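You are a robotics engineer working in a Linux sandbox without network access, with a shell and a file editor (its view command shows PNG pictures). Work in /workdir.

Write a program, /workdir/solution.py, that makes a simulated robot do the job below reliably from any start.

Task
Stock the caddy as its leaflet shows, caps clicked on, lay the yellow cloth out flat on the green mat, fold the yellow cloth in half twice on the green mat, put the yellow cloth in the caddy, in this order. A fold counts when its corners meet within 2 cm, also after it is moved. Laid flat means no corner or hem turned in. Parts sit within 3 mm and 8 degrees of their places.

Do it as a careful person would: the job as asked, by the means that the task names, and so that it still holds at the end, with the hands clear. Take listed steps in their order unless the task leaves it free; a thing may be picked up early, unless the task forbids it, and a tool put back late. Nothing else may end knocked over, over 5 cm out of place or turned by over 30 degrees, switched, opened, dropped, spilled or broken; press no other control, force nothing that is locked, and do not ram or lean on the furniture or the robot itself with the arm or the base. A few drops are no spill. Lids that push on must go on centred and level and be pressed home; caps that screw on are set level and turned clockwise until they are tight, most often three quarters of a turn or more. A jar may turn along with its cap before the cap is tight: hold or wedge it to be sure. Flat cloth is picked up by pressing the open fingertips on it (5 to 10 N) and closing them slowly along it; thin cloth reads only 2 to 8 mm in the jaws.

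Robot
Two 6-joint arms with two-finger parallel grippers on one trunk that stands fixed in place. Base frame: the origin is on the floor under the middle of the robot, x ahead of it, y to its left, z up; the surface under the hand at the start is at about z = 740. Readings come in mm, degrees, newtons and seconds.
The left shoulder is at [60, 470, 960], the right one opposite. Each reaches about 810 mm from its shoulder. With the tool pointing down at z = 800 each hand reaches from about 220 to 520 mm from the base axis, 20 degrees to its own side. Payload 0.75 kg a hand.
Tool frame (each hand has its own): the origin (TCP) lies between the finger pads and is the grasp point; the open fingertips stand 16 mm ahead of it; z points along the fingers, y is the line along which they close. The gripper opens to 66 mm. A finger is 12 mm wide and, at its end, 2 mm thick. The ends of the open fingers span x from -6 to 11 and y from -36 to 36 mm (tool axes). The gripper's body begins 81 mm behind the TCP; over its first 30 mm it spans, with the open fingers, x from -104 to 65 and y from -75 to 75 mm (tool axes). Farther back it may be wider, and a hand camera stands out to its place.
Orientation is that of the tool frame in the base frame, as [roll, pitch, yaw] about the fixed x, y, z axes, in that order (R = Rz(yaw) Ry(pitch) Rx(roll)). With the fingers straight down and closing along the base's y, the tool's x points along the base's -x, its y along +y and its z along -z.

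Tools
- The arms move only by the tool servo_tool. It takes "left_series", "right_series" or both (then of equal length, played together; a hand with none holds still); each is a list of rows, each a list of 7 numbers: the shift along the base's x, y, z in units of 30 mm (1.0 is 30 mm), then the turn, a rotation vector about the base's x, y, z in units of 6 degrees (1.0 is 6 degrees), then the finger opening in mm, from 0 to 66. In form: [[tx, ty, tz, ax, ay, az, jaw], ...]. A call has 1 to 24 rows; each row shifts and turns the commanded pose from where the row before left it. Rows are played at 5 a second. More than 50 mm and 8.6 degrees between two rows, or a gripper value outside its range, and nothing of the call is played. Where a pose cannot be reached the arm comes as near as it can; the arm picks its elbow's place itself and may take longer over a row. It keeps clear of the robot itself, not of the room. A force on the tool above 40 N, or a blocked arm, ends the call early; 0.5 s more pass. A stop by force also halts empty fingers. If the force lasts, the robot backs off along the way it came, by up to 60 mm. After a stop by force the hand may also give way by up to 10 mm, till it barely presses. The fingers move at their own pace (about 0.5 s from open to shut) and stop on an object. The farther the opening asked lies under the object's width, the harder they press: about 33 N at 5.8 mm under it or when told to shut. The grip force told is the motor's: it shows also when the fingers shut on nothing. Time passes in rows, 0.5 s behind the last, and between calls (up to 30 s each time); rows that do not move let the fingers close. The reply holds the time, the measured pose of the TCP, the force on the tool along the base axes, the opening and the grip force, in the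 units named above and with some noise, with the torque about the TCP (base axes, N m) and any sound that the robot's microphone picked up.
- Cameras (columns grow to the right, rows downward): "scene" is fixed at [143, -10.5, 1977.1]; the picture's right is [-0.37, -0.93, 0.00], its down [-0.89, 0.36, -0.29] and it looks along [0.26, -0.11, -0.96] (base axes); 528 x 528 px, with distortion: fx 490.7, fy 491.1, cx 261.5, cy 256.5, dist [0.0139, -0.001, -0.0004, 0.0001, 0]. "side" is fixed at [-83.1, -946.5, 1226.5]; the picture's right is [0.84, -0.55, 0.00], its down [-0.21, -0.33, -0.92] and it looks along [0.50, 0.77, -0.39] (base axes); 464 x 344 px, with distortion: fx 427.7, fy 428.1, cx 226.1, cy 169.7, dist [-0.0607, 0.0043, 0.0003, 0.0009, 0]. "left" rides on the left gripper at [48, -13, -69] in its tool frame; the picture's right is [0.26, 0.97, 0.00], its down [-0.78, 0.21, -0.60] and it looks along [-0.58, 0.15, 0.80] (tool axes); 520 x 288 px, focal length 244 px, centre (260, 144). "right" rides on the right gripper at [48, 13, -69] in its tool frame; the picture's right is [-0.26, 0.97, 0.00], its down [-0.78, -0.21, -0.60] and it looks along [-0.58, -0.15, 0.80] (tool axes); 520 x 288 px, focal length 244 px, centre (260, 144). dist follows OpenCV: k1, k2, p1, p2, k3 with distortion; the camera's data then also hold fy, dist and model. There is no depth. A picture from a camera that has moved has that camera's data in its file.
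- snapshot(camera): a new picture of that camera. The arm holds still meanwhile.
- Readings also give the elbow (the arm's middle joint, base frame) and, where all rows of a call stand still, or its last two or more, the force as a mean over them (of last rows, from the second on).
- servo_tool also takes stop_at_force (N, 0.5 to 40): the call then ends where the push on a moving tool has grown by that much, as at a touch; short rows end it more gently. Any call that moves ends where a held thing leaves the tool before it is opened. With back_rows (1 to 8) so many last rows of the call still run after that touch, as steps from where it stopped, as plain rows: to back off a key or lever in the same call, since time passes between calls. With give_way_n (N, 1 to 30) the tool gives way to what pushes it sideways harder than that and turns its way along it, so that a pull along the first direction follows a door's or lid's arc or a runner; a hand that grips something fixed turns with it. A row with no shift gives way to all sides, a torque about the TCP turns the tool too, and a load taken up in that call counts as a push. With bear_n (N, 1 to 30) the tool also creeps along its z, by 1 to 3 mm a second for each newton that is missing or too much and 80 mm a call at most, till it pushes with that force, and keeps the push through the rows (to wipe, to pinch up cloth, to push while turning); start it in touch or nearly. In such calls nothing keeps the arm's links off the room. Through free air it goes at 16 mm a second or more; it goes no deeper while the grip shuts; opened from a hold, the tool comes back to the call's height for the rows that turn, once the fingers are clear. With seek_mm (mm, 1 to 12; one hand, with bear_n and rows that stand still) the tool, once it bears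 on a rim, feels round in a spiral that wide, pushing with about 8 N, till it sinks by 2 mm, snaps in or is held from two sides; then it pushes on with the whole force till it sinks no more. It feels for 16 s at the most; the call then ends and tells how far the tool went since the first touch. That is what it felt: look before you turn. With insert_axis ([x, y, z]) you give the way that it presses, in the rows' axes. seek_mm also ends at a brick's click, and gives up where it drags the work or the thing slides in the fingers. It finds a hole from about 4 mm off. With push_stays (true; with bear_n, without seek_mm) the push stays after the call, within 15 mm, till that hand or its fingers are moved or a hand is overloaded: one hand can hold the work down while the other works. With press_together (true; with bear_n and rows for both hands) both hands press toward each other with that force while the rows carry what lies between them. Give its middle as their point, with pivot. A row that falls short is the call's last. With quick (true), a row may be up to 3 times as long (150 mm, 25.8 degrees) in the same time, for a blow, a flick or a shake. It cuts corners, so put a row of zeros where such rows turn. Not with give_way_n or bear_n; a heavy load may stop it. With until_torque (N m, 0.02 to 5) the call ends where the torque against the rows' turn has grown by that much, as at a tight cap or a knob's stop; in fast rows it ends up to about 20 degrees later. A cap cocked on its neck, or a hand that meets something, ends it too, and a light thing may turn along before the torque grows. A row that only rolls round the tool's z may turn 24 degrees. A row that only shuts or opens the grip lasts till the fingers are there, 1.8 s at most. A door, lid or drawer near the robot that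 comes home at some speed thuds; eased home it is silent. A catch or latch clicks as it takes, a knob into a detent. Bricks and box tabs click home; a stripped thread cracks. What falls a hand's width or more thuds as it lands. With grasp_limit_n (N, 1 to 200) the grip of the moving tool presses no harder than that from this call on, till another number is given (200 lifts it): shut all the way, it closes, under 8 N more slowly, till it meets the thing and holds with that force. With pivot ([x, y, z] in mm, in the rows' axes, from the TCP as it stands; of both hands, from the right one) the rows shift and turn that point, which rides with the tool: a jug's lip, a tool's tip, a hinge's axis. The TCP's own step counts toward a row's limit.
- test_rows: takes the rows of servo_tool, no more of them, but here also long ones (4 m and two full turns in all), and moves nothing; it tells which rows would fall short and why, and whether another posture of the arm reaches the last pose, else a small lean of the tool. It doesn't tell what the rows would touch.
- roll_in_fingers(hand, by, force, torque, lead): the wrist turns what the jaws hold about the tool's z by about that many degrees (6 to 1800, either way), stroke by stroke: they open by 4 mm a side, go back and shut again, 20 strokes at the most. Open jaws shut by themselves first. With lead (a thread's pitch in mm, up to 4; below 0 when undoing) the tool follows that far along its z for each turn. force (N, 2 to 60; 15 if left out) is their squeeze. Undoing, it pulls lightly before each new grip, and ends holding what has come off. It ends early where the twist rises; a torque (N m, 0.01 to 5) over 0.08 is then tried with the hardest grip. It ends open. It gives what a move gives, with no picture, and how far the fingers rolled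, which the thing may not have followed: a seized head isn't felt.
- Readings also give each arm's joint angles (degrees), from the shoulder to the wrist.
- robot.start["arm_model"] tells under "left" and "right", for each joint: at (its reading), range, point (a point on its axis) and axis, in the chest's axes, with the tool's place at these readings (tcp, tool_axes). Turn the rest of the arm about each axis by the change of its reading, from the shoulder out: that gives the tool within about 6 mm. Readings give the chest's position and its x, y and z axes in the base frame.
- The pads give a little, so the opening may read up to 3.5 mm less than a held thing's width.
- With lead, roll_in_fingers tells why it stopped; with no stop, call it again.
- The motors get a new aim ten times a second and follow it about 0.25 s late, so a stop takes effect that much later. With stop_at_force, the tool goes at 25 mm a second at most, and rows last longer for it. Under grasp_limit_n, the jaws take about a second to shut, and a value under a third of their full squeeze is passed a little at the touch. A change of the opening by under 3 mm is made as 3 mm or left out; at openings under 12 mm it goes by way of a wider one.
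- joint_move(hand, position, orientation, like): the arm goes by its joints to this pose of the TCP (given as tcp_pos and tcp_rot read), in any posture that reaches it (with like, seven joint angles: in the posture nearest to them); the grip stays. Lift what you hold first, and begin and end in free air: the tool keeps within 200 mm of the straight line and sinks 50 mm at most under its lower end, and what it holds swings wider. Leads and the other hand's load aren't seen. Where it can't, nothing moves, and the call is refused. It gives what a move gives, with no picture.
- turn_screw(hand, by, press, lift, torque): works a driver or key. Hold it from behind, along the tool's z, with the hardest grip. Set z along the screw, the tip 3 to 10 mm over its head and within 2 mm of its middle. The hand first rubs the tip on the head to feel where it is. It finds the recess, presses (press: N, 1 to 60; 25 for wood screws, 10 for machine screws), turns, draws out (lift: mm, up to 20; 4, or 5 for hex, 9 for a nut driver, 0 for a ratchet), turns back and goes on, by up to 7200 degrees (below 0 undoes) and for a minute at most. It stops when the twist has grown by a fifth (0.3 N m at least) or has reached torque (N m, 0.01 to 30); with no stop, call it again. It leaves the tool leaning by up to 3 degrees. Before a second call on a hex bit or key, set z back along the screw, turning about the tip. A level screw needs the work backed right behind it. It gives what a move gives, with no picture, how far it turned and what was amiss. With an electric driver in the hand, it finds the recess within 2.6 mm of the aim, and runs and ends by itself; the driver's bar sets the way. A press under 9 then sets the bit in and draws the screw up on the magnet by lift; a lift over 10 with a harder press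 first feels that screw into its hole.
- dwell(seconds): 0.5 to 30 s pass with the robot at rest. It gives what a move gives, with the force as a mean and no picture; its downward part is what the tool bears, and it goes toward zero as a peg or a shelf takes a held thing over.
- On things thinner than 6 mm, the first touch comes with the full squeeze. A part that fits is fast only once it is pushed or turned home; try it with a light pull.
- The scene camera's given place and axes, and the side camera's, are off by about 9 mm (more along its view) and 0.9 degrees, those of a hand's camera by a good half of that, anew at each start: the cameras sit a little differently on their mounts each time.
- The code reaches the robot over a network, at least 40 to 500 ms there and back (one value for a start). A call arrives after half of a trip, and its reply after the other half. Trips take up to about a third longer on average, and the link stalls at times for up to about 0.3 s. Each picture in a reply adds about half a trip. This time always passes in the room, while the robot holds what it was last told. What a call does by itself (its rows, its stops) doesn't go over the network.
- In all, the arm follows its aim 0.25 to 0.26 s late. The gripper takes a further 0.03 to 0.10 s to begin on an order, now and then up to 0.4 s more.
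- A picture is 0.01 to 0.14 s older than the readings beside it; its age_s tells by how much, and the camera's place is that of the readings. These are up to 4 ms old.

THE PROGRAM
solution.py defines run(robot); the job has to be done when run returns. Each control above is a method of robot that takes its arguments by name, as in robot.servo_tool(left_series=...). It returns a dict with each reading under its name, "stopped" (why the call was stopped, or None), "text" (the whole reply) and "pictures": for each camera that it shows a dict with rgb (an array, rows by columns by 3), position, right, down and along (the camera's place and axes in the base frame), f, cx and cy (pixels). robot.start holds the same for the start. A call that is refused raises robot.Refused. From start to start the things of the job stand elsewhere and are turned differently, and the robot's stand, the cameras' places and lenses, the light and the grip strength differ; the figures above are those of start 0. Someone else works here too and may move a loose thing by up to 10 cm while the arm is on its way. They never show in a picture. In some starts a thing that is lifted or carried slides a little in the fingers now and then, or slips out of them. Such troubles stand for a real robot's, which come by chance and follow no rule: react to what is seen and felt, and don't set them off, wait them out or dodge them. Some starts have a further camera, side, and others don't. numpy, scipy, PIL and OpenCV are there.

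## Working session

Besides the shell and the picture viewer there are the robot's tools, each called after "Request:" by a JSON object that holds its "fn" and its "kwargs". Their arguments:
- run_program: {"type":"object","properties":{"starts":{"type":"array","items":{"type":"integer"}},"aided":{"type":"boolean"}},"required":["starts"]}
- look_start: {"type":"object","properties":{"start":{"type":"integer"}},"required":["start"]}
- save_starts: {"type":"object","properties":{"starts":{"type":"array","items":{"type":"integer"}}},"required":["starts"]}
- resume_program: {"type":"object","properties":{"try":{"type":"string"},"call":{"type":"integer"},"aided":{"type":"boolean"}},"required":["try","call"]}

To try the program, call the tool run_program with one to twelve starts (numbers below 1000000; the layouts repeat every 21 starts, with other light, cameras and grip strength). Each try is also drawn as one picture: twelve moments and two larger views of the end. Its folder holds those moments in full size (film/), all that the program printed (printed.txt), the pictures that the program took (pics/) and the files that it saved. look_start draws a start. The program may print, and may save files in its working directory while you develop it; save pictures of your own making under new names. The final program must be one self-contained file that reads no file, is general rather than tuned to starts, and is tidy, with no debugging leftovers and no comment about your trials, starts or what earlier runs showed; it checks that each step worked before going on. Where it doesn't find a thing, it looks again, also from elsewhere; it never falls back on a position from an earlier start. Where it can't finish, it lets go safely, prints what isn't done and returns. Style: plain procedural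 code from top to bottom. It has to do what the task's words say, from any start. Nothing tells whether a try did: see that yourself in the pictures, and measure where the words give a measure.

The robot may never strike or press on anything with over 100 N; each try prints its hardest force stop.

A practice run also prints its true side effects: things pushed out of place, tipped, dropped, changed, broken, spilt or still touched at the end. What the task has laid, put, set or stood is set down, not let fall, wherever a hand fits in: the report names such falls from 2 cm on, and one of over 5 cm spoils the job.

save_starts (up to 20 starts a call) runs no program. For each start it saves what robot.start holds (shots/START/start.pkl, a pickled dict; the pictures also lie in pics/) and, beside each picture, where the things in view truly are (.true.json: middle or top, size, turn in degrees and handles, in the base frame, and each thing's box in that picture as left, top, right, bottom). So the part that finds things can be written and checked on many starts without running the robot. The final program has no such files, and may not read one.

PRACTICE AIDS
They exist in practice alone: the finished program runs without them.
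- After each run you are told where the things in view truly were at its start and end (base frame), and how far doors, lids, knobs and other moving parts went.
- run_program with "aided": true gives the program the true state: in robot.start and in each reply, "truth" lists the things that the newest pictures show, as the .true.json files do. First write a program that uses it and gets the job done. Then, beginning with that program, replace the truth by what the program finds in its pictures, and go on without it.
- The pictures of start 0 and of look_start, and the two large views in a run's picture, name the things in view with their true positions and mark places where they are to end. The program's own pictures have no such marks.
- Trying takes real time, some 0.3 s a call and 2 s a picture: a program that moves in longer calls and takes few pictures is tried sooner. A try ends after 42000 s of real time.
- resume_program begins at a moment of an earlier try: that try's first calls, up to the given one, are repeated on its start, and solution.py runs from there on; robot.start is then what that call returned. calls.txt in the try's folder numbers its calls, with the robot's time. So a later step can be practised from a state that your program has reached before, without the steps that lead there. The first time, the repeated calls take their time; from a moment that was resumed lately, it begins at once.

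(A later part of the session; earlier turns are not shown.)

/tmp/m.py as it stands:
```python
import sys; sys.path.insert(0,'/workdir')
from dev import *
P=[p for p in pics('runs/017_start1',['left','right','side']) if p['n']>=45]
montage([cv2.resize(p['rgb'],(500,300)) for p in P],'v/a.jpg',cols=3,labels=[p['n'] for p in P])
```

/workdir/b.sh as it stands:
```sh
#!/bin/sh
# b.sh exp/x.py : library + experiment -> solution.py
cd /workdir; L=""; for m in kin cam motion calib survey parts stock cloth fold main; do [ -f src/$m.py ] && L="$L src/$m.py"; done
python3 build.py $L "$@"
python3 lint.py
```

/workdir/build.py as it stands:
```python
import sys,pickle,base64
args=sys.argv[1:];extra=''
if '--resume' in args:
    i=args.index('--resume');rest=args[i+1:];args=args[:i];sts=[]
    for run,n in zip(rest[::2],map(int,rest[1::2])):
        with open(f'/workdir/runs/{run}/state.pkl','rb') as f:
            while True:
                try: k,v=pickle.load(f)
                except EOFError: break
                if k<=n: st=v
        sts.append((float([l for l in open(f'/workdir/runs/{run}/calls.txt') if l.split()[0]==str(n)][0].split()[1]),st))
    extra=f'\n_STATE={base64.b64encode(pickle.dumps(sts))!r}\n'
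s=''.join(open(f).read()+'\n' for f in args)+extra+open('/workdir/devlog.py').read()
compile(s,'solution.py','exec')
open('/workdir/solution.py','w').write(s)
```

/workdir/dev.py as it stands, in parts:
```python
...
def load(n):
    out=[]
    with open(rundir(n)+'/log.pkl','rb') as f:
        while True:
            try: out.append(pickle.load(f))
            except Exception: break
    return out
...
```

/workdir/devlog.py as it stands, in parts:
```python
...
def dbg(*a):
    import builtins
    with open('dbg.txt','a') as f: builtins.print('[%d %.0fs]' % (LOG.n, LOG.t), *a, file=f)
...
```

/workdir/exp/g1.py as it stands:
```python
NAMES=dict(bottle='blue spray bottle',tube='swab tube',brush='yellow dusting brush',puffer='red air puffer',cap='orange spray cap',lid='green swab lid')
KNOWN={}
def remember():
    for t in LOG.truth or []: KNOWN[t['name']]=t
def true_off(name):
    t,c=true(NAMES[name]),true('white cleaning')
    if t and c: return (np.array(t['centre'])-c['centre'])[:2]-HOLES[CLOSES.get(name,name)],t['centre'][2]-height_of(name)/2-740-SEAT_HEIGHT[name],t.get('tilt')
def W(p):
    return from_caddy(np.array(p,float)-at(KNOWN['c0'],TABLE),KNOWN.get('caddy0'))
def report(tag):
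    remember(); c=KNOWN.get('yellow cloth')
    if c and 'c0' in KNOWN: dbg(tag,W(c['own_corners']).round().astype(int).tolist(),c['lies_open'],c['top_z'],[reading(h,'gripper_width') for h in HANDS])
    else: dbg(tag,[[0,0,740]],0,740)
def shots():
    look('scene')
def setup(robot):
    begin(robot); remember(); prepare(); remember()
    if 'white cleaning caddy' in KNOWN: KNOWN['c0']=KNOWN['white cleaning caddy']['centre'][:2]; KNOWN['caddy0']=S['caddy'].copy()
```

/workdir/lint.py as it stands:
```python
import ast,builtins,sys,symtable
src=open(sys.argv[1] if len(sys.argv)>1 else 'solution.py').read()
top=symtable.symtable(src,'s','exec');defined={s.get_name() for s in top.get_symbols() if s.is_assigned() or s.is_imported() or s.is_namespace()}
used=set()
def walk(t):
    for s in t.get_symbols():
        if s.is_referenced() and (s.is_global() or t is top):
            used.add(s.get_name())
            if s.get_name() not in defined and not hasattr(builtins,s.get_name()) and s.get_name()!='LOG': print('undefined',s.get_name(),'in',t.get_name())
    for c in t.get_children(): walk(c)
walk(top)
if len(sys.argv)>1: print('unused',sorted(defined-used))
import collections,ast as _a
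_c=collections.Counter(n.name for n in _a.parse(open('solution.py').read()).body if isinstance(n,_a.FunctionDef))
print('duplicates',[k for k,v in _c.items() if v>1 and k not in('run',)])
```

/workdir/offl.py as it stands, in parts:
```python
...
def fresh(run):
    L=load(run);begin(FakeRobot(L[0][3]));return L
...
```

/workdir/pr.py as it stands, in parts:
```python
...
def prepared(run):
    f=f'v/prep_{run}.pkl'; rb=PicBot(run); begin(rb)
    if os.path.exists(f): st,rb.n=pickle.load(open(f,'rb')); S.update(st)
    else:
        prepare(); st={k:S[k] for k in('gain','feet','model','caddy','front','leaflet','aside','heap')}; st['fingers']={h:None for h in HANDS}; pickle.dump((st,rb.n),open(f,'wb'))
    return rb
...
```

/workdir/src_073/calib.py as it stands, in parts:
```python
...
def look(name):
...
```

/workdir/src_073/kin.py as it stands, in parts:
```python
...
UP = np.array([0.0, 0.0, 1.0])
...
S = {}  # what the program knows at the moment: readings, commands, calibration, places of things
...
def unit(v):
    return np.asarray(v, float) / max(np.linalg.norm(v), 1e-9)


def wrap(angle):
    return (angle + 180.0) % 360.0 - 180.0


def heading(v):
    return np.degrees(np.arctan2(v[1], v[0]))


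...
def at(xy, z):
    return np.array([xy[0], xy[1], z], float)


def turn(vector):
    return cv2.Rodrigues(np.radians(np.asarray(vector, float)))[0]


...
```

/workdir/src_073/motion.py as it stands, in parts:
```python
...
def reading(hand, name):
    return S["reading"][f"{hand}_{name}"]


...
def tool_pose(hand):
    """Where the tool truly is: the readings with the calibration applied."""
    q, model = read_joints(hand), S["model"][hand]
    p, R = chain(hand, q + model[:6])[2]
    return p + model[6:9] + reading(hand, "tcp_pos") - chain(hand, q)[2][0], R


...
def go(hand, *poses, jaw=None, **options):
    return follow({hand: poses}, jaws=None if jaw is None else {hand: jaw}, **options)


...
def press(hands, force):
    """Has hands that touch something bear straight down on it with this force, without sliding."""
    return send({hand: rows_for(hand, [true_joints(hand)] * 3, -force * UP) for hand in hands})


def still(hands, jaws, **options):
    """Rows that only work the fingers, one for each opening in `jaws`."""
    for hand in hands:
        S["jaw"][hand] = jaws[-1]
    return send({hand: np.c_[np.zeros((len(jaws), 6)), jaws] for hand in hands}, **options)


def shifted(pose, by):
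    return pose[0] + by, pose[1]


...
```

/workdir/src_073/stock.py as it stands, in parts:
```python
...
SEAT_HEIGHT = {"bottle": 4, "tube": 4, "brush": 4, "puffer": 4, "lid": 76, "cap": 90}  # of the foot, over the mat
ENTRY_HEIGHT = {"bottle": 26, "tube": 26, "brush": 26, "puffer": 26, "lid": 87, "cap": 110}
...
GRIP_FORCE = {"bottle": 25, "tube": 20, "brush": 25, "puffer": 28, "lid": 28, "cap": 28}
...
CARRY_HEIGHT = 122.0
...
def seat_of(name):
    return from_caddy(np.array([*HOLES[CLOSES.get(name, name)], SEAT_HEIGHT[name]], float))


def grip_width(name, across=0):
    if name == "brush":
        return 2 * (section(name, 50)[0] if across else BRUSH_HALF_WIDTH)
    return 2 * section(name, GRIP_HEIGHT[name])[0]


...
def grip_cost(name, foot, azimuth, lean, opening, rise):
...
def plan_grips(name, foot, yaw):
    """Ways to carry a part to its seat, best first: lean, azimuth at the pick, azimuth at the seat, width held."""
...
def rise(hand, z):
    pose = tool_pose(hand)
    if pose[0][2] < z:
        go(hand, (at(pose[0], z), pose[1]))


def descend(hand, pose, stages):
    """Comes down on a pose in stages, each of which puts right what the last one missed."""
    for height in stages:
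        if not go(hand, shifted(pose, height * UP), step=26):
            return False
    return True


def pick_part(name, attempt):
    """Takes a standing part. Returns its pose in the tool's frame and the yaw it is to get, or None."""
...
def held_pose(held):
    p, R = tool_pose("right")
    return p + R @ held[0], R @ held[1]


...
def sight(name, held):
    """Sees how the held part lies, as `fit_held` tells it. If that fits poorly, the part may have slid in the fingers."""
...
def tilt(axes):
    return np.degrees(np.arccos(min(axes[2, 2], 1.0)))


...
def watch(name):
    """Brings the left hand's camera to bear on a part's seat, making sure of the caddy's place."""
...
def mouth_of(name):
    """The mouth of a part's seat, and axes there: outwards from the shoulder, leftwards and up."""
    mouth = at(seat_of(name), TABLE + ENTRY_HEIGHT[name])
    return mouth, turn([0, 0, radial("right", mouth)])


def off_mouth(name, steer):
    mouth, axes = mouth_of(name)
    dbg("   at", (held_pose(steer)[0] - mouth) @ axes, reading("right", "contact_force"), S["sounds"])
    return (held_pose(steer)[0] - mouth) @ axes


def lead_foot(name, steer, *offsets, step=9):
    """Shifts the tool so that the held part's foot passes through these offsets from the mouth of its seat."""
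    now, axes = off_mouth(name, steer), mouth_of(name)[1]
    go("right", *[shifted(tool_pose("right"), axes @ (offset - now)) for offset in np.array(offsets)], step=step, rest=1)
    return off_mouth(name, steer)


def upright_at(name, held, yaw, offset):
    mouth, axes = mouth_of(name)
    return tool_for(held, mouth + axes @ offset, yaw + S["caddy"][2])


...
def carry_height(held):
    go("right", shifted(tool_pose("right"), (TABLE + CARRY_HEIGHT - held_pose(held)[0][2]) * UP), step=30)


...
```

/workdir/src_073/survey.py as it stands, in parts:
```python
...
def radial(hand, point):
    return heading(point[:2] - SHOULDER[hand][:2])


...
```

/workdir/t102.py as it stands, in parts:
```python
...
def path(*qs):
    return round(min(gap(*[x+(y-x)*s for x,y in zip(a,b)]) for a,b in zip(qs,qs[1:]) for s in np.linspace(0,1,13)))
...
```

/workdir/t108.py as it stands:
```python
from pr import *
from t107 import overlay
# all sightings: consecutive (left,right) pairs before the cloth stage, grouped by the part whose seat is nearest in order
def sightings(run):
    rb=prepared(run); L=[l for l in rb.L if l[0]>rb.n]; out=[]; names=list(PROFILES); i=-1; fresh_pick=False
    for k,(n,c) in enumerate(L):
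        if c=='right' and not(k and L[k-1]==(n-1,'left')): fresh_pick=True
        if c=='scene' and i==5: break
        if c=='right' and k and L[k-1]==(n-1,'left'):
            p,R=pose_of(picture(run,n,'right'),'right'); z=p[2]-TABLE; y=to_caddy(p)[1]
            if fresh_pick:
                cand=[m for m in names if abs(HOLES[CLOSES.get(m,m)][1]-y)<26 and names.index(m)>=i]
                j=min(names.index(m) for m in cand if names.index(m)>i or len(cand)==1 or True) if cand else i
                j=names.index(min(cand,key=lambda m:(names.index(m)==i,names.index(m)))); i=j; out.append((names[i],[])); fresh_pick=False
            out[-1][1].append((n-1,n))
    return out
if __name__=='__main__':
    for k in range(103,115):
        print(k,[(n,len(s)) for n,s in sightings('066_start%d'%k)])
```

```bash
cd /workdir && cat > t141.py <<'E'
import pickle,glob,re,numpy as np,sys
def sides(c): return np.linalg.norm(c-np.roll(c,-1,0),axis=1)
for run in sys.argv[1:]:
  for f in sorted(glob.glob(f'v/groups_{run}_start*.pkl')):
    G=pickle.load(open(f,'rb')); k=f[-7:-4]
    for a,b in zip(G,G[1:]):
        if 0.45<a['area']<0.58 and a['flaw']<12 and b['area']<0.4 and a['corners'][:,0].max()<480 and abs(sides(a['corners']).max()-300)<12:
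            A,B=a['corners'],b['corners']
            def cor(C,d): return C[np.argmax(C[:,:2]@np.array(d))]
            al=(cor(A,(1,1))+cor(A,(-1,1))-cor(A,(1,-1))-cor(A,(-1,-1))); al/=np.linalg.norm(al); ac=np.cross(al,[0,0,1])
            o=[(cor(B,d)-cor(A,d)) for d in ((1,1),(-1,1))]
            print(k,b['g'][0][0],'f1 %.0f'%a['flaw'],'len %.0f'%sides(A).max(),'| flaw %2.0f'%b['flaw'],sides(B).round(),'far: along %3.0f across %3.0f   near: along %3.0f across %3.0f'%(o[0]@al,o[0]@ac,o[1]@al,o[1]@ac))
E
python3 t141.py 073; echo; python3 t141.py 069; echo; grep -h -A1 "FOLD2" runs/068_start1*/dbg.txt | grep -v "^--" | cut -c1-200 | head -90
```

```text
139 482 f1 5 len 300 | flaw 14 [160. 161. 141. 155.] far: along  20 across  -6   near: along  18 across   5
139 836 f1 7 len 302 | flaw 11 [154. 153. 150. 152.] far: along  11 across  -1   near: along  12 across  -2
140 528 f1 6 len 302 | flaw 12 [154. 157. 151. 148.] far: along   7 across  -1   near: along   4 across  -1
140 748 f1 5 len 300 | flaw 10 [157. 166. 150. 149.] far: along  11 across  -1   near: along   5 across  -2
140 1037 f1 7 len 302 | flaw 11 [153. 153. 152. 153.] far: along   2 across   5   near: along  13 across  -0
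142 495 f1 5 len 299 | flaw  8 [154. 160. 145. 149.] far: along  11 across  -7   near: along   5 across  -1
142 709 f1 6 len 300 | flaw  7 [152. 154. 147. 152.] far: along   8 across  -5   near: along   8 across  -5
143 584 f1 8 len 301 | flaw  7 [156. 163. 143. 156.] far: along  20 across  -4   near: along  18 across   3
143 1138 f1 4 len 301 | flaw  8 [149. 154. 148. 155.] far: along   1 across  -1   near: along   7 across  -3
143 1425 f1 7 len 301 | flaw 15 [168. 199. 143. 151.] far: along   4 across  -9   near: along  -3 across  -2
143 1876 f1 8 len 301 | flaw 10 [152. 153. 151. 154.] far: along   6 across   0   near: along  10 across  -3
144 540 f1 5 len 299 | flaw  9 [153. 153. 141. 150.] far: along   5 across  -8   near: along   2 across  -0
144 721 f1 7 len 297 | flaw  9 [156. 143. 149. 150.] far: along  -3 across  -1   near: along   3 across  -5
144 1138 f1 6 len 300 | flaw  8 [154. 170. 143. 133.] far: along  15 across -11   near: along  -5 across  -1
144 1409 f1 5 len 301 | flaw  8 [152. 155. 147. 150.] far: along   3 across  -3   near: along   6 across  -1
145 537 f1 6 len 300 | flaw  7 [153. 156. 148. 152.] far: along  14 across  -5   near: along   6 across  -3
145 1062 f1 4 len 300 | flaw  9 [152. 154. 149. 157.] far: along  10 across  -3   near: along  17 across  -3
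145 1361 f1 6 len 298 | flaw 11 [169. 226. 150. 136.] far: along  10 across  -5   near: along  -6 across  -7
145 1755 f1 6 len 301 | flaw 11 [154. 175. 146. 146.] far: along  23 across  -7   near: along   2 across  -3
145 2405 f1 6 len 301 | flaw 11 [149. 151. 149. 151.] far: along   9 across  -2   near: along   9 across  -2
145 2826 f1 5 len 302 | flaw 14 [154. 153. 151. 154.] far: along  10 across   3   near: along  11 across  -5
145 3123 f1 7 len 302 | flaw 10 [153. 165. 147. 148.] far: along  15 across  -6   near: along   3 across  -4
145 3395 f1 5 len 298 | flaw 17 [172. 201. 143. 157.] far: along  -3 across -10   near: along  -2 across  -2
145 3783 f1 6 len 301 | flaw 11 [156. 161. 153. 148.] far: along  14 across   2   near: along   5 across  -5
146 490 f1 7 len 299 | flaw  8 [156. 156. 147. 151.] far: along  11 across  -2   near: along  12 across   0
147 626 f1 5 len 300 | flaw  8 [154. 154. 148. 156.] far: along  12 across  -3   near: along  17 across  -5
148 509 f1 4 len 298 | flaw 45 [174. 200. 192. 173.] far: along  -3 across  42   near: along  -4 across  -4
148 690 f1 6 len 303 | flaw 11 [151. 146. 153. 152.] far: along   3 across   4   near: along   9 across  -3
149 1341 f1 3 len 301 | flaw  7 [151. 156. 148. 154.] far: along  15 across  -3   near: along  14 across  -3
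149 1666 f1 3 len 302 | flaw  5 [154. 154. 147. 154.] far: along  13 across  -2   near: along  14 across  -3
149 2275 f1 4 len 303 | flaw 11 [153. 158. 144. 152.] far: along  20 across  -3   near: along  12 across  -2
149 2597 f1 5 len 301 | flaw  9 [153. 153. 149. 154.] far: along  11 across  -0   near: along  17 across  -3

127 432 f1 5 len 300 | flaw  8 [153. 150. 149. 156.] far: along   7 across  -3   near: along  16 across  -5
128 733 f1 6 len 301 | flaw 13 [154. 155. 148. 157.] far: along  15 across  -2   near: along  18 across  -1
128 1166 f1 6 len 302 | flaw  6 [150. 155. 145. 153.] far: along   9 across  -1   near: along  10 across  -1
130 447 f1 5 len 301 | flaw  7 [155. 154. 149. 154.] far: along  13 across  -2   near: along  15 across  -2
131 967 f1 4 len 299 | flaw  8 [149. 152. 144. 152.] far: along  10 across  -3   near: along  12 across  -7
132 650 f1 5 len 300 | flaw 15 [171. 209. 140. 156.] far: along   2 across -10   near: along  -3 across  -3
132 1013 f1 5 len 299 | flaw  8 [151. 154. 156. 151.] far: along   3 across   3   near: along   6 across  -7
132 1793 f1 6 len 299 | flaw 10 [157. 160. 147. 148.] far: along  20 across  -5   near: along  10 across  -5
133 484 f1 4 len 300 | flaw 36 [194. 212. 173. 166.] far: along   1 across  22   near: along  -2 across  -4
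133 779 f1 6 len 301 | flaw  6 [155. 160. 147. 146.] far: along  13 across  -4   near: along  -2 across  -6
133 949 f1 6 len 300 | flaw 15 [155. 153. 149. 149.] far: along   6 across  -2   near: along   9 across  -2
133 1329 f1 5 len 299 | flaw  8 [153. 152. 148. 152.] far: along   9 across  -6   near: along  11 across  -6
134 459 f1 5 len 299 | flaw  5 [148. 152. 141. 150.] far: along   8 across  -6   near: along   7 across  -2
135 551 f1 6 len 301 | flaw  7 [155. 157. 147. 157.] far: along  14 across  -3   near: along  15 across  -3
135 786 f1 6 len 303 | flaw 10 [155. 156. 147. 157.] far: along  12 across  -3   near: along  13 across  -4
137 674 f1 6 len 299 | flaw  8 [152. 155. 149. 156.] far: along  15 across  -3   near: along  16 across  -4
137 1208 f1 7 len 300 | flaw  5 [153. 153. 147. 154.] far: along  14 across  -5   near: along  12 across  -1
138 715 f1 5 len 301 | flaw  8 [156. 165. 144. 143.] far: along  13 across  -3   near: along   2 across   1
138 1116 f1 6 len 300 | flaw  8 [156. 150. 150. 154.] far: along   6 across  -1   near: along  15 across  -3

[772 1439s] FOLD2 [[417, 280, 745], [413, 265, 744], [416, 263, 741], [419, 261, 742]] 0.25 763.0 [65.9, 65.4]
[772 1439s]   area 0 flaw 9.8 [152. 153. 146. 155.] [[273.0, 125.0], [425.0, 125.0], [418.0, 278.0], [272.0, 280.0]] [ -4. -12.  -8.   0.]
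[807 1504s] FOLD2 [[542, -182, 753], [534, -194, 753], [542, -191, 745], [543, -191, 747]] 0.26 764.0 [65.9, 65.9]
[807 1504s]   area 0 flaw 5.0 [150. 146. 146. 155.] [[382.0, -323.0], [532.0, -332.0], [540.0, -186.0], [395.0, -169.0]] [ -9. -12.  -8. -12.]
[971 1574s] FOLD2 [[425, 275, 752], [428, 263, 764], [423, 274, 743], [425, 272, 749]] 0.26 764.0 [66.0, 66.0]
[971 1574s]   area 0 flaw 7.2 [149. 156. 155. 149.] [[277.0, 130.0], [425.0, 124.0], [432.0, 280.0], [277.0, 280.0]] [ -7. -15.  -7.  -8.]
[1004 1627s] FOLD2 [[547, -109, 755], [547, -117, 760], [548, -112, 747], [548, -112, 753]] 0.27 760.0 [66.0, 66.0]
[1004 1627s]   area 0 flaw 4.7 [146. 145. 149. 147.] [[396.0, -253.0], [542.0, -252.0], [548.0, -107.0], [399.0, -106.0]] [ -9. -11. -14. -12.]
[501 692s] FOLD2 [[427, 265, 741], [426, 265, 749], [429, 275, 751], [429, 264, 745]] 0.25 763.0 [66.0, 65.6]
[501 692s]   area 0 flaw 14.4 [156. 151. 149. 153.] [[274.0, 129.0], [430.0, 122.0], [427.0, 273.0], [278.0, 281.0]] [  0. -15.  -7.  -2.]
[880 1313s] FOLD2 [[419, 270, 746], [430, 266, 744], [428, 265, 742], [432, 93, 741]] 0.31 769.0 [66.0, 65.5]
[880 1313s]   area 0 flaw 17.9 [174. 209. 142. 147.] [[283.0, 114.0], [450.0, 64.0], [417.0, 271.0], [275.0, 261.0]] [  4.  -8.  46. -10.]
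[1024 1549s] FOLD2 [[425, 273, 742], [423, 240, 747], [417, 261, 763], [431, 261, 743]] 0.26 774.0 [65.6, 66.0]
[1024 1549s]   area 0 flaw 7.3 [155. 157. 143. 150.] [[277.0, 122.0], [431.0, 121.0], [423.0, 278.0], [280.0, 272.0]] [-7. -9. -6. -4.]
[1057 1601s] FOLD2 [[551, -198, 746], [548, -227, 749], [543, -207, 765], [555, -209, 749]] 0.26 770.0 [65.6, 65.9]
[1057 1601s]   area 0 flaw 4.7 [147. 147. 143. 148.] [[394.0, -338.0], [541.0, -345.0], [547.0, -198.0], [405.0, -190.0]] [ -9.  -9. -15. -12.]
[520 924s] FOLD2 [[424, 263, 743], [432, 253, 761], [428, 270, 749], [428, 260, 744]] 0.26 762.0 [65.9, 65.9]
[520 924s]   area 0 flaw 12.0 [154. 149. 159. 149.] [[276.0, 119.0], [430.0, 113.0], [437.0, 262.0], [278.0, 268.0]] [ -2. -15.  -4. -11.]
[555 990s] FOLD2 [[536, -193, 747], [540, -209, 764], [538, -189, 755], [538, -192, 749]] 0.27 772.0 [65.9, 65.9]
[555 990s]   area 0 flaw 7.6 [145. 153. 156. 145.] [[391.0, -334.0], [536.0, -337.0], [543.0, -185.0], [387.0, -189.0]] [ -6. -11.  -7. -12.]
[443 624s] FOLD2 [[427, 261, 742], [423, 273, 751], [421, 253, 752], [423, 264, 741]] 0.25 767.0 [66.0, 65.5]
[443 624s]   area 0 flaw 6.8 [156. 163. 147. 145.] [[274.0, 122.0], [429.0, 113.0], [423.0, 275.0], [276.0, 267.0]] [ -7. -11.  -0.  -0.]
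[478 675s] FOLD2 [[527, -188, 747], [524, -182, 753], [528, -206, 756], [525, -188, 745]] 0.26 769.0 [66.0, 65.8]
[478 675s]   area 0 flaw 11.5 [150. 156. 147. 152.] [[375.0, -327.0], [524.0, -334.0], [526.0, -177.0], [379.0, -175.0]] [ -3. -13.  -7. -12.]
[721 1037s] FOLD2 [[421, 275, 763], [422, 263, 745], [419, 269, 745], [420, 262, 761]] 0.26 764.0 [66.0, 66.0]
[721 1037s]   area 0 flaw 12.5 [157. 153. 147. 154.] [[270.0, 123.0], [428.0, 123.0], [423.0, 276.0], [276.0, 277.0]] [ -1. -13.  -6.  -4.]
[756 1089s] FOLD2 [[526, -184, 760], [527, -195, 749], [524, -189, 748], [525, -202, 760]] 0.26 772.0 [66.0, 65.6]
[756 1089s]   area 0 flaw 7.7 [146. 153. 148. 146.] [[375.0, -327.0], [521.0, -332.0], [526.0, -179.0], [378.0, -181.0]] [ -6. -12. -10. -12.]
[1014 1485s] FOLD2 [[423, 266, 741], [424, 261, 741], [421, 239, 752], [427, 262, 751]] 0.27 776.0 [65.9, 65.6]
[1014 1485s]   area 0 flaw 11.8 [155. 149. 154. 157.] [[272.0, 119.0], [427.0, 117.0], [426.0, 266.0], [273.0, 276.0]] [ -2. -15.  -6.  -9.]
[1049 1537s] FOLD2 [[535, -189, 745], [536, -196, 745], [534, -196, 751], [538, -190, 748]] 0.26 763.0 [65.9, 66.0]
[1049 1537s]   area 0 flaw 7.0 [151. 151. 149. 151.] [[374.0, -320.0], [523.0, -342.0], [535.0, -192.0], [388.0, -170.0]] [ -7. -15. -12. -12.]
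[408 569s] FOLD2 [[424, 262, 743], [424, 256, 757], [421, 267, 747], [426, 258, 743]] 0.26 769.0 [65.9, 65.9]
[408 569s]   area 0 flaw 10.5 [157. 155. 156. 149.] [[276.0, 122.0], [432.0, 117.0], [431.0, 271.0], [275.0, 271.0]] [ -3. -15.  -6.  -5.]
[441 619s] FOLD2 [[536, -201, 746], [538, -209, 758], [532, -194, 749], [538, -203, 747]] 0.26 770.0 [65.9, 65.7]
[441 619s]   area 0 flaw 9.9 [147. 150. 152. 148.] [[391.0, -342.0], [538.0, -342.0], [541.0, -192.0], [389.0, -194.0]] [ -4. -13. -11. -12.]
[800 1202s] FOLD2 [[416, 264, 741], [419, 264, 743], [418, 272, 747], [418, 258, 762]] 0.27 762.0 [65.9, 65.5]
[800 1202s]   area 0 flaw 7.5 [151. 156. 148. 154.] [[271.0, 122.0], [422.0, 120.0], [419.0, 275.0], [272.0, 276.0]] [ -6. -14.  -7.  -2.]
[833 1252s] FOLD2 [[550, -208, 745], [551, -205, 747], [547, -202, 755], [544, -214, 766]] 0.26 766.0 [65.9, 65.9]
[833 1252s]   area 0 flaw 6.4 [147. 146. 144. 152.] [[391.0, -343.0], [539.0, -346.0], [547.0, -201.0], [403.0, -191.0]] [ -8. -10. -11. -12.]
[506 867s] FOLD2 [[428, 262, 747], [426, 273, 747], [431, 270, 743], [428, 266, 741]] 0.26 762.0 [65.9, 65.5]
[506 867s]   area 0 flaw 8.1 [152. 160. 148. 153.] [[282.0, 119.0], [434.0, 115.0], [430.0, 275.0], [282.0, 272.0]] [ -6. -14.  -3.  -6.]
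[539 924s] FOLD2 [[555, -210, 753], [547, -194, 755], [549, -193, 747], [548, -200, 745]] 0.27 764.0 [65.9, 65.9]
[539 924s]   area 0 flaw 10.2 [146. 160. 156. 145.] [[395.0, -334.0], [540.0, -352.0], [555.0, -192.0], [400.0, -189.0]] [ -4. -11.  -3. -12.]
[465 664s] FOLD2 [[429, 270, 743], [412, 264, 741], [429, 260, 767], [431, 274, 755]] 0.26 768.0 [66.0, 65.6]
[465 664s]   area 0 flaw 5.7 [150. 155. 150. 152.] [[283.0, 125.0], [432.0, 120.0], [434.0, 275.0], [284.0, 277.0]] [ -8. -16.  -8.  -8.]
[498 719s] FOLD2 [[551, -203, 746], [545, -205, 745], [552, -216, 757], [551, -204, 755]] 0.26 764.0 [66.0, 65.6]
[498 719s]   area 0 flaw 5.2 [147. 147. 147. 151.] [[390.0, -340.0], [537.0, -351.0], [551.0, -205.0], [404.0, -189.0]] [ -9. -13. -12. -12.]
[774 1149s] FOLD2 [[416, 263, 753], [424, 262, 744], [427, 265, 742], [426, 261, 741]] 0.26 766.0 [66.0, 65.6]
[774 1149s]   area 0 flaw 6.2 [151. 152. 147. 154.] [[281.0, 116.0], [432.0, 114.0], [428.0, 267.0], [280.0, 270.0]] [ -8. -13.  -9.  -9.]
[807 1199s] FOLD2 [[549, -215, 758], [550, -212, 748], [553, -207, 746], [552, -213, 745]] 0.26 765.0 [66.0, 65.8]
[807 1199s]   area 0 flaw 6.5 [145. 143. 147. 153.] [[393.0, -345.0], [538.0, -350.0], [552.0, -208.0], [405.0, -193.0]] [ -8.  -9. -10. -12.]
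[459 643s] FOLD2 [[439, 264, 748], [431, 270, 741], [436, 268, 741], [438, 273, 748]] 0.27 758.0 [65.9, 65.9]
[459 643s]   area 0 flaw 9.9 [153. 150. 151. 152.] [[288.0, 122.0], [440.0, 119.0], [436.0, 270.0], [286.0, 274.0]] [ -4. -16. -10. -11.]
[493 699s] FOLD2 [[559, -191, 781], [546, -182, 753], [550, -181, 753], [554, -174, 768]] 0.25 781.0 [65.9, 65.9]
[493 699s]   area 0 flaw 5.2 [146. 102. 154.  89.] [[405.0, -305.0], [550.0, -316.0], [559.0, -214.0], [405.0, -215.0]] [ -9.  45.  -9. -12.]
[696 1036s] FOLD2 [[436, 274, 743], [439, 268, 746], [434, 266, 771], [423, 247, 764]] 0.26 781.0 [65.9, 65.9]
[696 1036s]   area 0 flaw 6.6 [156. 152. 142. 144.] [[290.0, 127.0], [446.0, 122.0], [434.0, 273.0], [292.0, 271.0]] [ -7.  -8.  -7. -13.]
[729 1087s] FOLD2 [[558, -236, 746], [559, -238, 748], [556, -231, 755], [543, -261, 770]] 0.26 774.0 [65.9, 65.5]
[729 1087s]   area 0 flaw 6.3 [149. 157. 145. 144.] [[404.0, -369.0], [552.0, -386.0], [555.0, -229.0], [410.0, -226.0]] [ -8. -10.  -6. -12.]
[451 788s] FOLD2 [[420, 268, 741], [417, 270, 749], [411, 289, 743], [424, 259, 741]] 0.27 764.0 [65.9, 65.6]
[451 788s]   area 0 flaw 10.2 [155. 163. 143. 149.] [[274.0, 124.0], [430.0, 123.0], [421.0, 286.0], [278.0, 273.0]] [-4. -9.  0.  5.]
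[612 1096s] FOLD2 [[424, 277, 753], [427, 268, 743], [423, 268, 741], [405, 267, 751]] 0.26 767.0 [65.9, 65.6]
[612 1096s]   area 0 flaw 7.2 [154. 152. 147. 150.] [[280.0, 123.0], [434.0, 125.0], [427.0, 277.0], [280.0, 274.0]] [ -7. -13.  -9.  -4.]
[645 1162s] FOLD2 [[552, -262, 755], [555, -265, 747], [552, -267, 745], [536, -264, 757]] 0.26 765.0 [65.9, 66.0]
[645 1162s]   area 0 flaw 5.8 [150. 140. 143. 150.] [[390.0, -398.0], [541.0, -403.0], [549.0, -263.0], [407.0, -249.0]] [ -8.  -6. -13. -12.]
[560 888s] FOLD2 [[431, 264, 742], [428, 274, 743], [424, 268, 746], [428, 266, 741]] 0.25 762.0 [65.9, 65.5]
[560 888s]   area 0 flaw 7.8 [154. 150. 147. 152.] [[282.0, 124.0], [436.0, 124.0], [429.0, 274.0], [282.0, 276.0]] [ -6. -13.  -9.  -5.]
[593 944s] FOLD2 [[565, -208, 746], [568, -207, 748], [565, -213, 752], [564, -211, 745]] 0.26 761.0 [65.9, 65.9]
[593 944s]   area 0 flaw 5.2 [145. 144. 148. 150.] [[403.0, -338.0], [548.0, -350.0], [566.0, -208.0], [419.0, -189.0]] [ -9. -10. -13. -12.]
[823 1332s] FOLD2 [[431, 269, 741], [425, 260, 754], [433, 276, 743], [433, 266, 742]] 0.26 766.0 [65.5, 65.5]
[823 1332s]   area 0 flaw 6.3 [158. 160. 148. 145.] [[283.0, 127.0], [441.0, 119.0], [431.0, 279.0], [283.0, 272.0]] [ -8. -11.  -3.  -4.]
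[856 1391s] FOLD2 [[546, -192, 745], [542, -205, 760], [547, -186, 748], [547, -192, 747]] 0.26 766.0 [65.5, 65.9]
[856 1391s]   area 0 flaw 6.5 [145. 154. 143. 147.] [[405.0, -339.0], [550.0, -340.0], [542.0, -186.0], [399.0, -192.0]] [ -8.  -9.  -9. -12.]
[532 884s] FOLD2 [[419, 266, 754], [420, 270, 757], [421, 263, 743], [420, 267, 741]] 0.25 765.0 [66.0, 65.5]
[532 884s]   area 0 flaw 9.6 [153. 149. 147. 152.] [[276.0, 125.0], [428.0, 128.0], [421.0, 277.0], [274.0, 277.0]] [ -4. -13. -10.  -3.]
[565 946s] FOLD2 [[549, -271, 758], [547, -267, 761], [542, -254, 749], [541, -253, 745]] 0.26 768.0 [66.0, 65.8]
[565 946s]   area 0 flaw 10.0 [145. 140. 153. 151.] [[388.0, -392.0], [533.0, -398.0], [547.0, -258.0], [395.0, -241.0]] [ -4.  -6. -10. -12.]
```

```bash
cd /workdir && cat > t142.py <<'E'
from t108 import *
for run in sorted(glob.glob('runs/069_start*')+glob.glob('runs/073_start*')):
    run=run[5:]
    if os.path.exists(f'v/prep_{run}.pkl'): print(run,[(n,len(s)) for n,s in sightings(run)],flush=True)
E
timeout 200 python3 t142.py
```

```text
069_start127 [('bottle', 3), ('tube', 2), ('brush', 2), ('puffer', 2), ('lid', 1), ('cap', 1)]
069_start128 [('bottle', 2), ('tube', 2), ('brush', 2), ('puffer', 10), ('puffer', 5), ('lid', 1), ('cap', 1)]
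069_start129 [('bottle', 2), ('tube', 2), ('brush', 2), ('puffer', 5), ('lid', 1), ('cap', 1)]
069_start130 [('bottle', 2), ('tube', 2), ('brush', 2), ('puffer', 3), ('lid', 1), ('cap', 1)]
069_start131 [('bottle', 2), ('tube', 2), ('brush', 2), ('puffer', 3), ('lid', 1), ('cap', 1)]
069_start132 [('bottle', 3), ('tube', 4), ('brush', 2), ('puffer', 2), ('lid', 1), ('cap', 2)]
069_start133 [('bottle', 2), ('tube', 2), ('brush', 2), ('puffer', 9), ('lid', 1), ('cap', 1)]
069_start134 [('bottle', 2), ('tube', 2), ('brush', 2), ('puffer', 6), ('lid', 1), ('cap', 2)]
069_start135 [('bottle', 2), ('tube', 2), ('brush', 2), ('puffer', 2), ('lid', 1), ('cap', 1)]
069_start137 [('bottle', 5), ('tube', 2), ('brush', 2), ('puffer', 5), ('lid', 1), ('cap', 1)]
069_start138 [('bottle', 2), ('tube', 2), ('brush', 1), ('puffer', 2), ('lid', 1), ('cap', 1)]
073_start139 [('bottle', 3), ('tube', 2), ('brush', 2), ('puffer', 4), ('lid', 1), ('cap', 1)]
073_start140 [('bottle', 2), ('tube', 2), ('brush', 2), ('puffer', 2), ('lid', 1), ('cap', 1)]
073_start141 [('bottle', 2), ('tube', 2), ('brush', 2), ('puffer', 4)]
073_start142 [('bottle', 2), ('tube', 2), ('brush', 2), ('puffer', 4), ('lid', 1), ('cap', 1)]
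073_start143 [('bottle', 2), ('tube', 2), ('brush', 2), ('puffer', 2), ('lid', 1), ('cap', 1)]
073_start144 [('bottle', 2), ('tube', 2), ('brush', 2), ('puffer', 4), ('lid', 1), ('cap', 1)]
073_start145 [('bottle', 2), ('tube', 2), ('brush', 2), ('puffer', 2), ('lid', 1), ('cap', 1)]
073_start146 [('bottle', 3), ('tube', 2), ('brush', 4), ('puffer', 2), ('lid', 1), ('cap', 1)]
073_start147 [('bottle', 2), ('tube', 2), ('brush', 2), ('puffer', 2), ('lid', 1), ('cap', 1)]
073_start148 [('bottle', 3), ('tube', 2), ('brush', 2), ('puffer', 3), ('lid', 1), ('cap', 1)]
073_start149 [('bottle', 2), ('tube', 2), ('brush', 2), ('puffer', 2), ('lid', 2), ('cap', 1)]
073_start150 [('bottle', 2), ('tube', 2), ('brush', 2), ('puffer', 8), ('lid', 1), ('cap', 1)]
```

```bash
cd /workdir; grep -n "def tool_frame" -A8 src/*.py; cat > t143.py <<'E'
from pr import *
for run in ('073_start141','073_start150','073_start144','073_start149'):
    if not os.path.exists(f'v/prep_{run}.pkl'): continue
    prepared(run); S['seated']=['bottle','tube','brush']; [S['feet'].pop(k) for k in S['seated']]; foot=S['feet']['puffer']; seat=seat_of('puffer')
    print(run,seat,'radial',round(radial('right',seat)),[np.round(p).tolist() for p in plan_grips('puffer',foot,0)[:2]])
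    for lean in (0,8,14,20,26):
        print('  lean',lean,[(a,round(grip_cost('puffer',seat,a,lean,grip_width('puffer')+6,50),1)) for a in (-90,-75,-60,0,30,45,60,75,90,105)])
E
timeout 100 python3 t143.py
```

```text
src/kin.py:59:def tool_frame(azimuth, lean, roll=0.0):
src/kin.py-60-    """Fingers leaning from straight down towards azimuth; without roll they close along a level line."""
src/kin.py-61-    return turn([0, 0, azimuth]) @ turn([0, -lean, 0]) @ turn([0, 0, roll]) @ np.diag([-1.0, 1, -1])
src/kin.py-62-
src/kin.py-63-
src/kin.py-64-def chain(hand, q):
src/kin.py-65-    """Axes of the six joints, a point on each, and the tool's pose."""
src/kin.py-66-    R = turn([0, 0, q[0]])
src/kin.py-67-    axes = [UP, R[:, 1], R[:, 1]]
073_start141 [ 595.8 -325.8  744. ] radial 15 [[20.0, 58.0, 45.0, 41.0], [14.0, 58.0, 45.0, 41.0]]
  lean 0 [(-90, np.float64(3.1)), (-75, np.float64(3.0)), (-60, np.float64(7.1)), (0, np.float64(62.1)), (30, np.float64(97.0)), (45, np.float64(67.2)), (60, np.float64(14.5)), (75, np.float64(2.7)), (90, np.float64(2.9)), (105, np.float64(3.0))]
  lean 8 [(-90, np.float64(5.0)), (-75, np.float64(3.1)), (-60, np.float64(19.2)), (0, np.float64(60.6)), (30, np.float64(45.4)), (45, np.float64(12.0)), (60, np.float64(1.1)), (75, np.float64(1.5)), (90, np.float64(1.9)), (105, np.float64(3.0))]
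  lean 14 [(-90, np.float64(6.8)), (-75, np.float64(9.3)), (-60, np.float64(35.4)), (0, np.float64(60.3)), (30, np.float64(31.8)), (45, np.float64(0.7)), (60, np.float64(1.1)), (75, np.float64(1.5)), (90, np.float64(1.9)), (105, np.float64(3.2))]
  lean 20 [(-90, np.float64(8.9)), (-75, np.float64(19.7)), (-60, np.float64(50.1)), (0, np.float64(59.7)), (30, np.float64(17.7)), (45, np.float64(0.7)), (60, np.float64(1.1)), (75, np.float64(1.5)), (90, np.float64(1.9)), (105, np.float64(3.5))]
  lean 26 [(-90, np.float64(13.4)), (-75, np.float64(26.8)), (-60, np.float64(62.4)), (0, np.float64(61.0)), (30, np.float64(6.1)), (45, np.float64(0.7)), (60, np.float64(1.1)), (75, np.float64(1.5)), (90, np.float64(1.9)), (105, np.float64(14.2))]
073_start150 [ 652.8 -320.   744. ] radial 14 [[20.0, 42.0, 45.0, 41.0], [20.0, 27.0, 45.0, 41.0]]
  lean 0 [(-90, np.float64(217.1)), (-75, np.float64(217.0)), (-60, np.float64(221.9)), (0, np.float64(276.1)), (30, np.float64(311.9)), (45, np.float64(282.1)), (60, np.float64(228.5)), (75, np.float64(216.7)), (90, np.float64(216.8)), (105, np.float64(217.0))]
  lean 8 [(-90, np.float64(218.9)), (-75, np.float64(216.9)), (-60, np.float64(231.9)), (0, np.float64(269.2)), (30, np.float64(254.8)), (45, np.float64(221.6)), (60, np.float64(211.6)), (75, np.float64(213.3)), (90, np.float64(215.2)), (105, np.float64(217.1))]
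  lean 14 [(-90, np.float64(220.3)), (-75, np.float64(222.5)), (-60, np.float64(246.8)), (0, np.float64(63.9)), (30, np.float64(35.9)), (45, np.float64(5.6)), (60, np.float64(7.9)), (75, np.float64(210.8)), (90, np.float64(214.0)), (105, np.float64(217.4))]
  lean 20 [(-90, np.float64(221.8)), (-75, np.float64(232.7)), (-60, np.float64(260.2)), (0, np.float64(59.4)), (30, np.float64(18.3)), (45, np.float64(1.0)), (60, np.float64(4.3)), (75, np.float64(8.4)), (90, np.float64(213.0)), (105, np.float64(217.7))]
  lean 26 [(-90, np.float64(226.0)), (-75, np.float64(239.8)), (-60, np.float64(271.5)), (0, np.float64(60.9)), (30, np.float64(6.4)), (45, np.float64(0.8)), (60, np.float64(1.1)), (75, np.float64(6.2)), (90, np.float64(212.1)), (105, np.float64(229.4))]
073_start144 [ 613.1 -369.2  744. ] radial 10 [[20.0, 45.0, 45.0, 41.0], [14.0, 45.0, 45.0, 41.0]]
  lean 0 [(-90, np.float64(4.9)), (-75, np.float64(4.8)), (-60, np.float64(10.2)), (0, np.float64(64.0)), (30, np.float64(100.3)), (45, np.float64(70.4)), (60, np.float64(16.5)), (75, np.float64(4.6)), (90, np.float64(4.7)), (105, np.float64(4.9))]
  lean 8 [(-90, np.float64(6.3)), (-75, np.float64(4.3)), (-60, np.float64(19.1)), (0, np.float64(60.4)), (30, np.float64(46.5)), (45, np.float64(12.4)), (60, np.float64(1.2)), (75, np.float64(1.6)), (90, np.float64(3.5)), (105, np.float64(5.5))]
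  lean 14 [(-90, np.float64(7.4)), (-75, np.float64(9.3)), (-60, np.float64(34.7)), (0, np.float64(60.5)), (30, np.float64(32.8)), (45, np.float64(0.9)), (60, np.float64(1.2)), (75, np.float64(1.6)), (90, np.float64(2.8)), (105, np.float64(6.1))]
  lean 20 [(-90, np.float64(8.6)), (-75, np.float64(19.1)), (-60, np.float64(49.2)), (0, np.float64(59.2)), (30, np.float64(18.7)), (45, np.float64(0.9)), (60, np.float64(1.2)), (75, np.float64(1.6)), (90, np.float64(2.1)), (105, np.float64(6.8))]
  lean 26 [(-90, np.float64(12.5)), (-75, np.float64(25.9)), (-60, np.float64(61.5)), (0, np.float64(61.3)), (30, np.float64(6.7)), (45, np.float64(0.9)), (60, np.float64(1.2)), (75, np.float64(1.6)), (90, np.float64(2.0)), (105, np.float64(19.2))]
073_start149 [ 597.4 -278.1  744. ] radial 20 [[20.0, 57.0, 45.0, 41.0], [14.0, 57.0, 45.0, 41.0]]
  lean 0 [(-90, np.float64(7.0)), (-75, np.float64(6.9)), (-60, np.float64(9.9)), (0, np.float64(66.0)), (30, np.float64(99.7)), (45, np.float64(69.9)), (60, np.float64(18.4)), (75, np.float64(6.6)), (90, np.float64(6.7)), (105, np.float64(6.8))]
  lean 8 [(-90, np.float64(10.1)), (-75, np.float64(7.6)), (-60, np.float64(23.4)), (0, np.float64(60.9)), (30, np.float64(44.5)), (45, np.float64(11.6)), (60, np.float64(1.0)), (75, np.float64(2.5)), (90, np.float64(4.4)), (105, np.float64(6.3))]
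  lean 14 [(-90, np.float64(212.4)), (-75, np.float64(14.9)), (-60, np.float64(38.9)), (0, np.float64(60.1)), (30, np.float64(30.9)), (45, np.float64(0.6)), (60, np.float64(1.0)), (75, np.float64(1.4)), (90, np.float64(2.7)), (105, np.float64(6.1))]
  lean 20 [(-90, np.float64(214.3)), (-75, np.float64(25.7)), (-60, np.float64(52.9)), (0, np.float64(60.2)), (30, np.float64(16.9)), (45, np.float64(0.6)), (60, np.float64(1.0)), (75, np.float64(1.4)), (90, np.float64(1.8)), (105, np.float64(6.0))]
  lean 26 [(-90, np.float64(218.5)), (-75, np.float64(33.3)), (-60, np.float64(64.9)), (0, np.float64(60.7)), (30, np.float64(5.1)), (45, np.float64(0.6)), (60, np.float64(1.0)), (75, np.float64(1.4)), (90, np.float64(1.8)), (105, np.float64(15.2))]
```

```bash
cd /workdir && cat > exp/h2.py <<'E'
def insert2(name, steer, yaw, v):
    depth = ENTRY_HEIGHT[name] - SEAT_HEIGHT[name]
    axes = mouth_of(name)[1]
    way = unit(at(tool_pose("right")[1][:, 1], 0)) @ axes if v['closing'] else np.array([1.0, 0, 0])
    way = way * np.sign(way[0])
    cross = np.cross(UP, way); short = v['short'] * way
    if v['tilt']:
        p, R = tool_pose("right"); foot = held_pose(steer)[0]; T = turn(v['tilt'] * (axes @ cross))
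        goal = foot + T @ (p - foot), T @ R
        go("right", shifted(goal, axes @ (short + [-2, -1, 7] - off_mouth(name, steer))), step=9, rest=1)
    else:
        lead_foot(name, steer, short + [-2, -1, 6])
    up = 2 + 0.25 * v['tilt']
    for _ in range(3):
        off = lead_foot(name, steer, short + up * UP)
        if abs((off - short) @ way) < 1.6 and abs(off @ cross) < 0.7:
            break
    off = lead_foot(name, steer, *[s * way + z * UP for s, z in v['path']])
    stage = 1
    if off[2] > -3:
        off = lead_foot(name, steer, -1.5 * cross - 3 * UP, 1.5 * cross - 3 * UP, -3.5 * UP); stage = 2
    if off[2] > -3:
        return 0
    for height in (-0.6 * depth, -depth, -depth):
        if off[2] > 2 - depth:
            go("right", upright_at(name, steer, yaw, (0, 0, height)), step=9, rest=1)
            off = off_mouth(name, steer)
    return stage if off[2] < 10 - depth and press(["right"], 4) else -1
OLD=[(-2.5,-2),(-1.25,-3.5),(0,-5)]
VARIANTS=dict(A=dict(az=45,closing=0,short=-2.5,tilt=0,path=OLD),
  B=dict(az=75,closing=1,short=-2.5,tilt=0,path=[(-2.5,-2),(-1,-3),(0.5,-3.5),(2,-4),(0,-5)]),
  C=dict(az=75,closing=1,short=-3.5,tilt=6,path=[(-3.5,-1),(-2,-2),(-0.5,-3),(1,-4),(1,-5.5)]),
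  D=dict(az=45,closing=0,short=-3.5,tilt=6,path=[(-3.5,-1),(-2,-2),(-0.5,-3),(1,-4),(1,-5.5)]))
def run(robot):
    setup(robot); name='puffer'
    rise("right", 890); got=pick_part(name,0)
    if not got: return print('no pick')
    held,yaw=got; S['feet'].pop(name); carry_height(held)
    az0=heading(np.cross(upright_at(name,held,yaw,(0,0,0))[1][:,1],UP)); fresh=held; print('az0',round(az0),'lean',round(tilt(-tool_pose('right')[1])))
    go("right", upright_at(name, held, yaw, (-45, -20, CARRY_HEIGHT - ENTRY_HEIGHT[name])), step=30)
    watch(name); steer=held; k0=int(S['caddy'][0]*100)%4; out=[]
    for k in range(12):
        key='ABCD'[(k0+k)%4]; v=VARIANTS[key]; y=yaw+wrap(v['az']-az0)
        if reading("right", "gripper_width") < 4: out.append('lost'); break
        go("right", *[upright_at(name, steer, y, o) for o in ((-26,-12,40),(-26, -12, 26), (-10, -5, 13))], step=20)
        held, steer, fit = sight(name, held)
        if tilt(held_pose(steer)[1]) > 3.5:
            go("right", *[upright_at(name, steer, y, o) for o in ((-26, -12, 26), (-10, -5, 13))], step=20)
            held, steer, fit = sight(name, held)
        r=insert2(name, steer, y, v); press(["right"],0); look('left'); t=true_off(name)
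        dbg('TRIAL',key,r,t,held[0],round(fit,2)); out.append(f"{key}{r}{'' if (r>0)==(t[1]<4) else '!'}t{t[2]}")
        if r>0 and t[1]<4:
            still(['right'],[54]); grip=upright_at(name,(fresh[0]+steer[0]-held[0],fresh[1]),y,(0,0,-22)); go('right',shifted(grip,12*UP)); descend('right',grip,(5,0))
            still(['right'],[0],grasp_limit_n=GRIP_FORCE[name]); steer=(fresh[0]+steer[0]-held[0],fresh[1]); held=fresh
        off=off_mouth(name,steer); go('right',shifted(tool_pose('right'),(32-off[2])*UP),step=20)
    print(' '.join(out))
E
./b.sh exp/g1.py exp/h2.py
```

```text
undefined _STATE in restore
duplicates []
```

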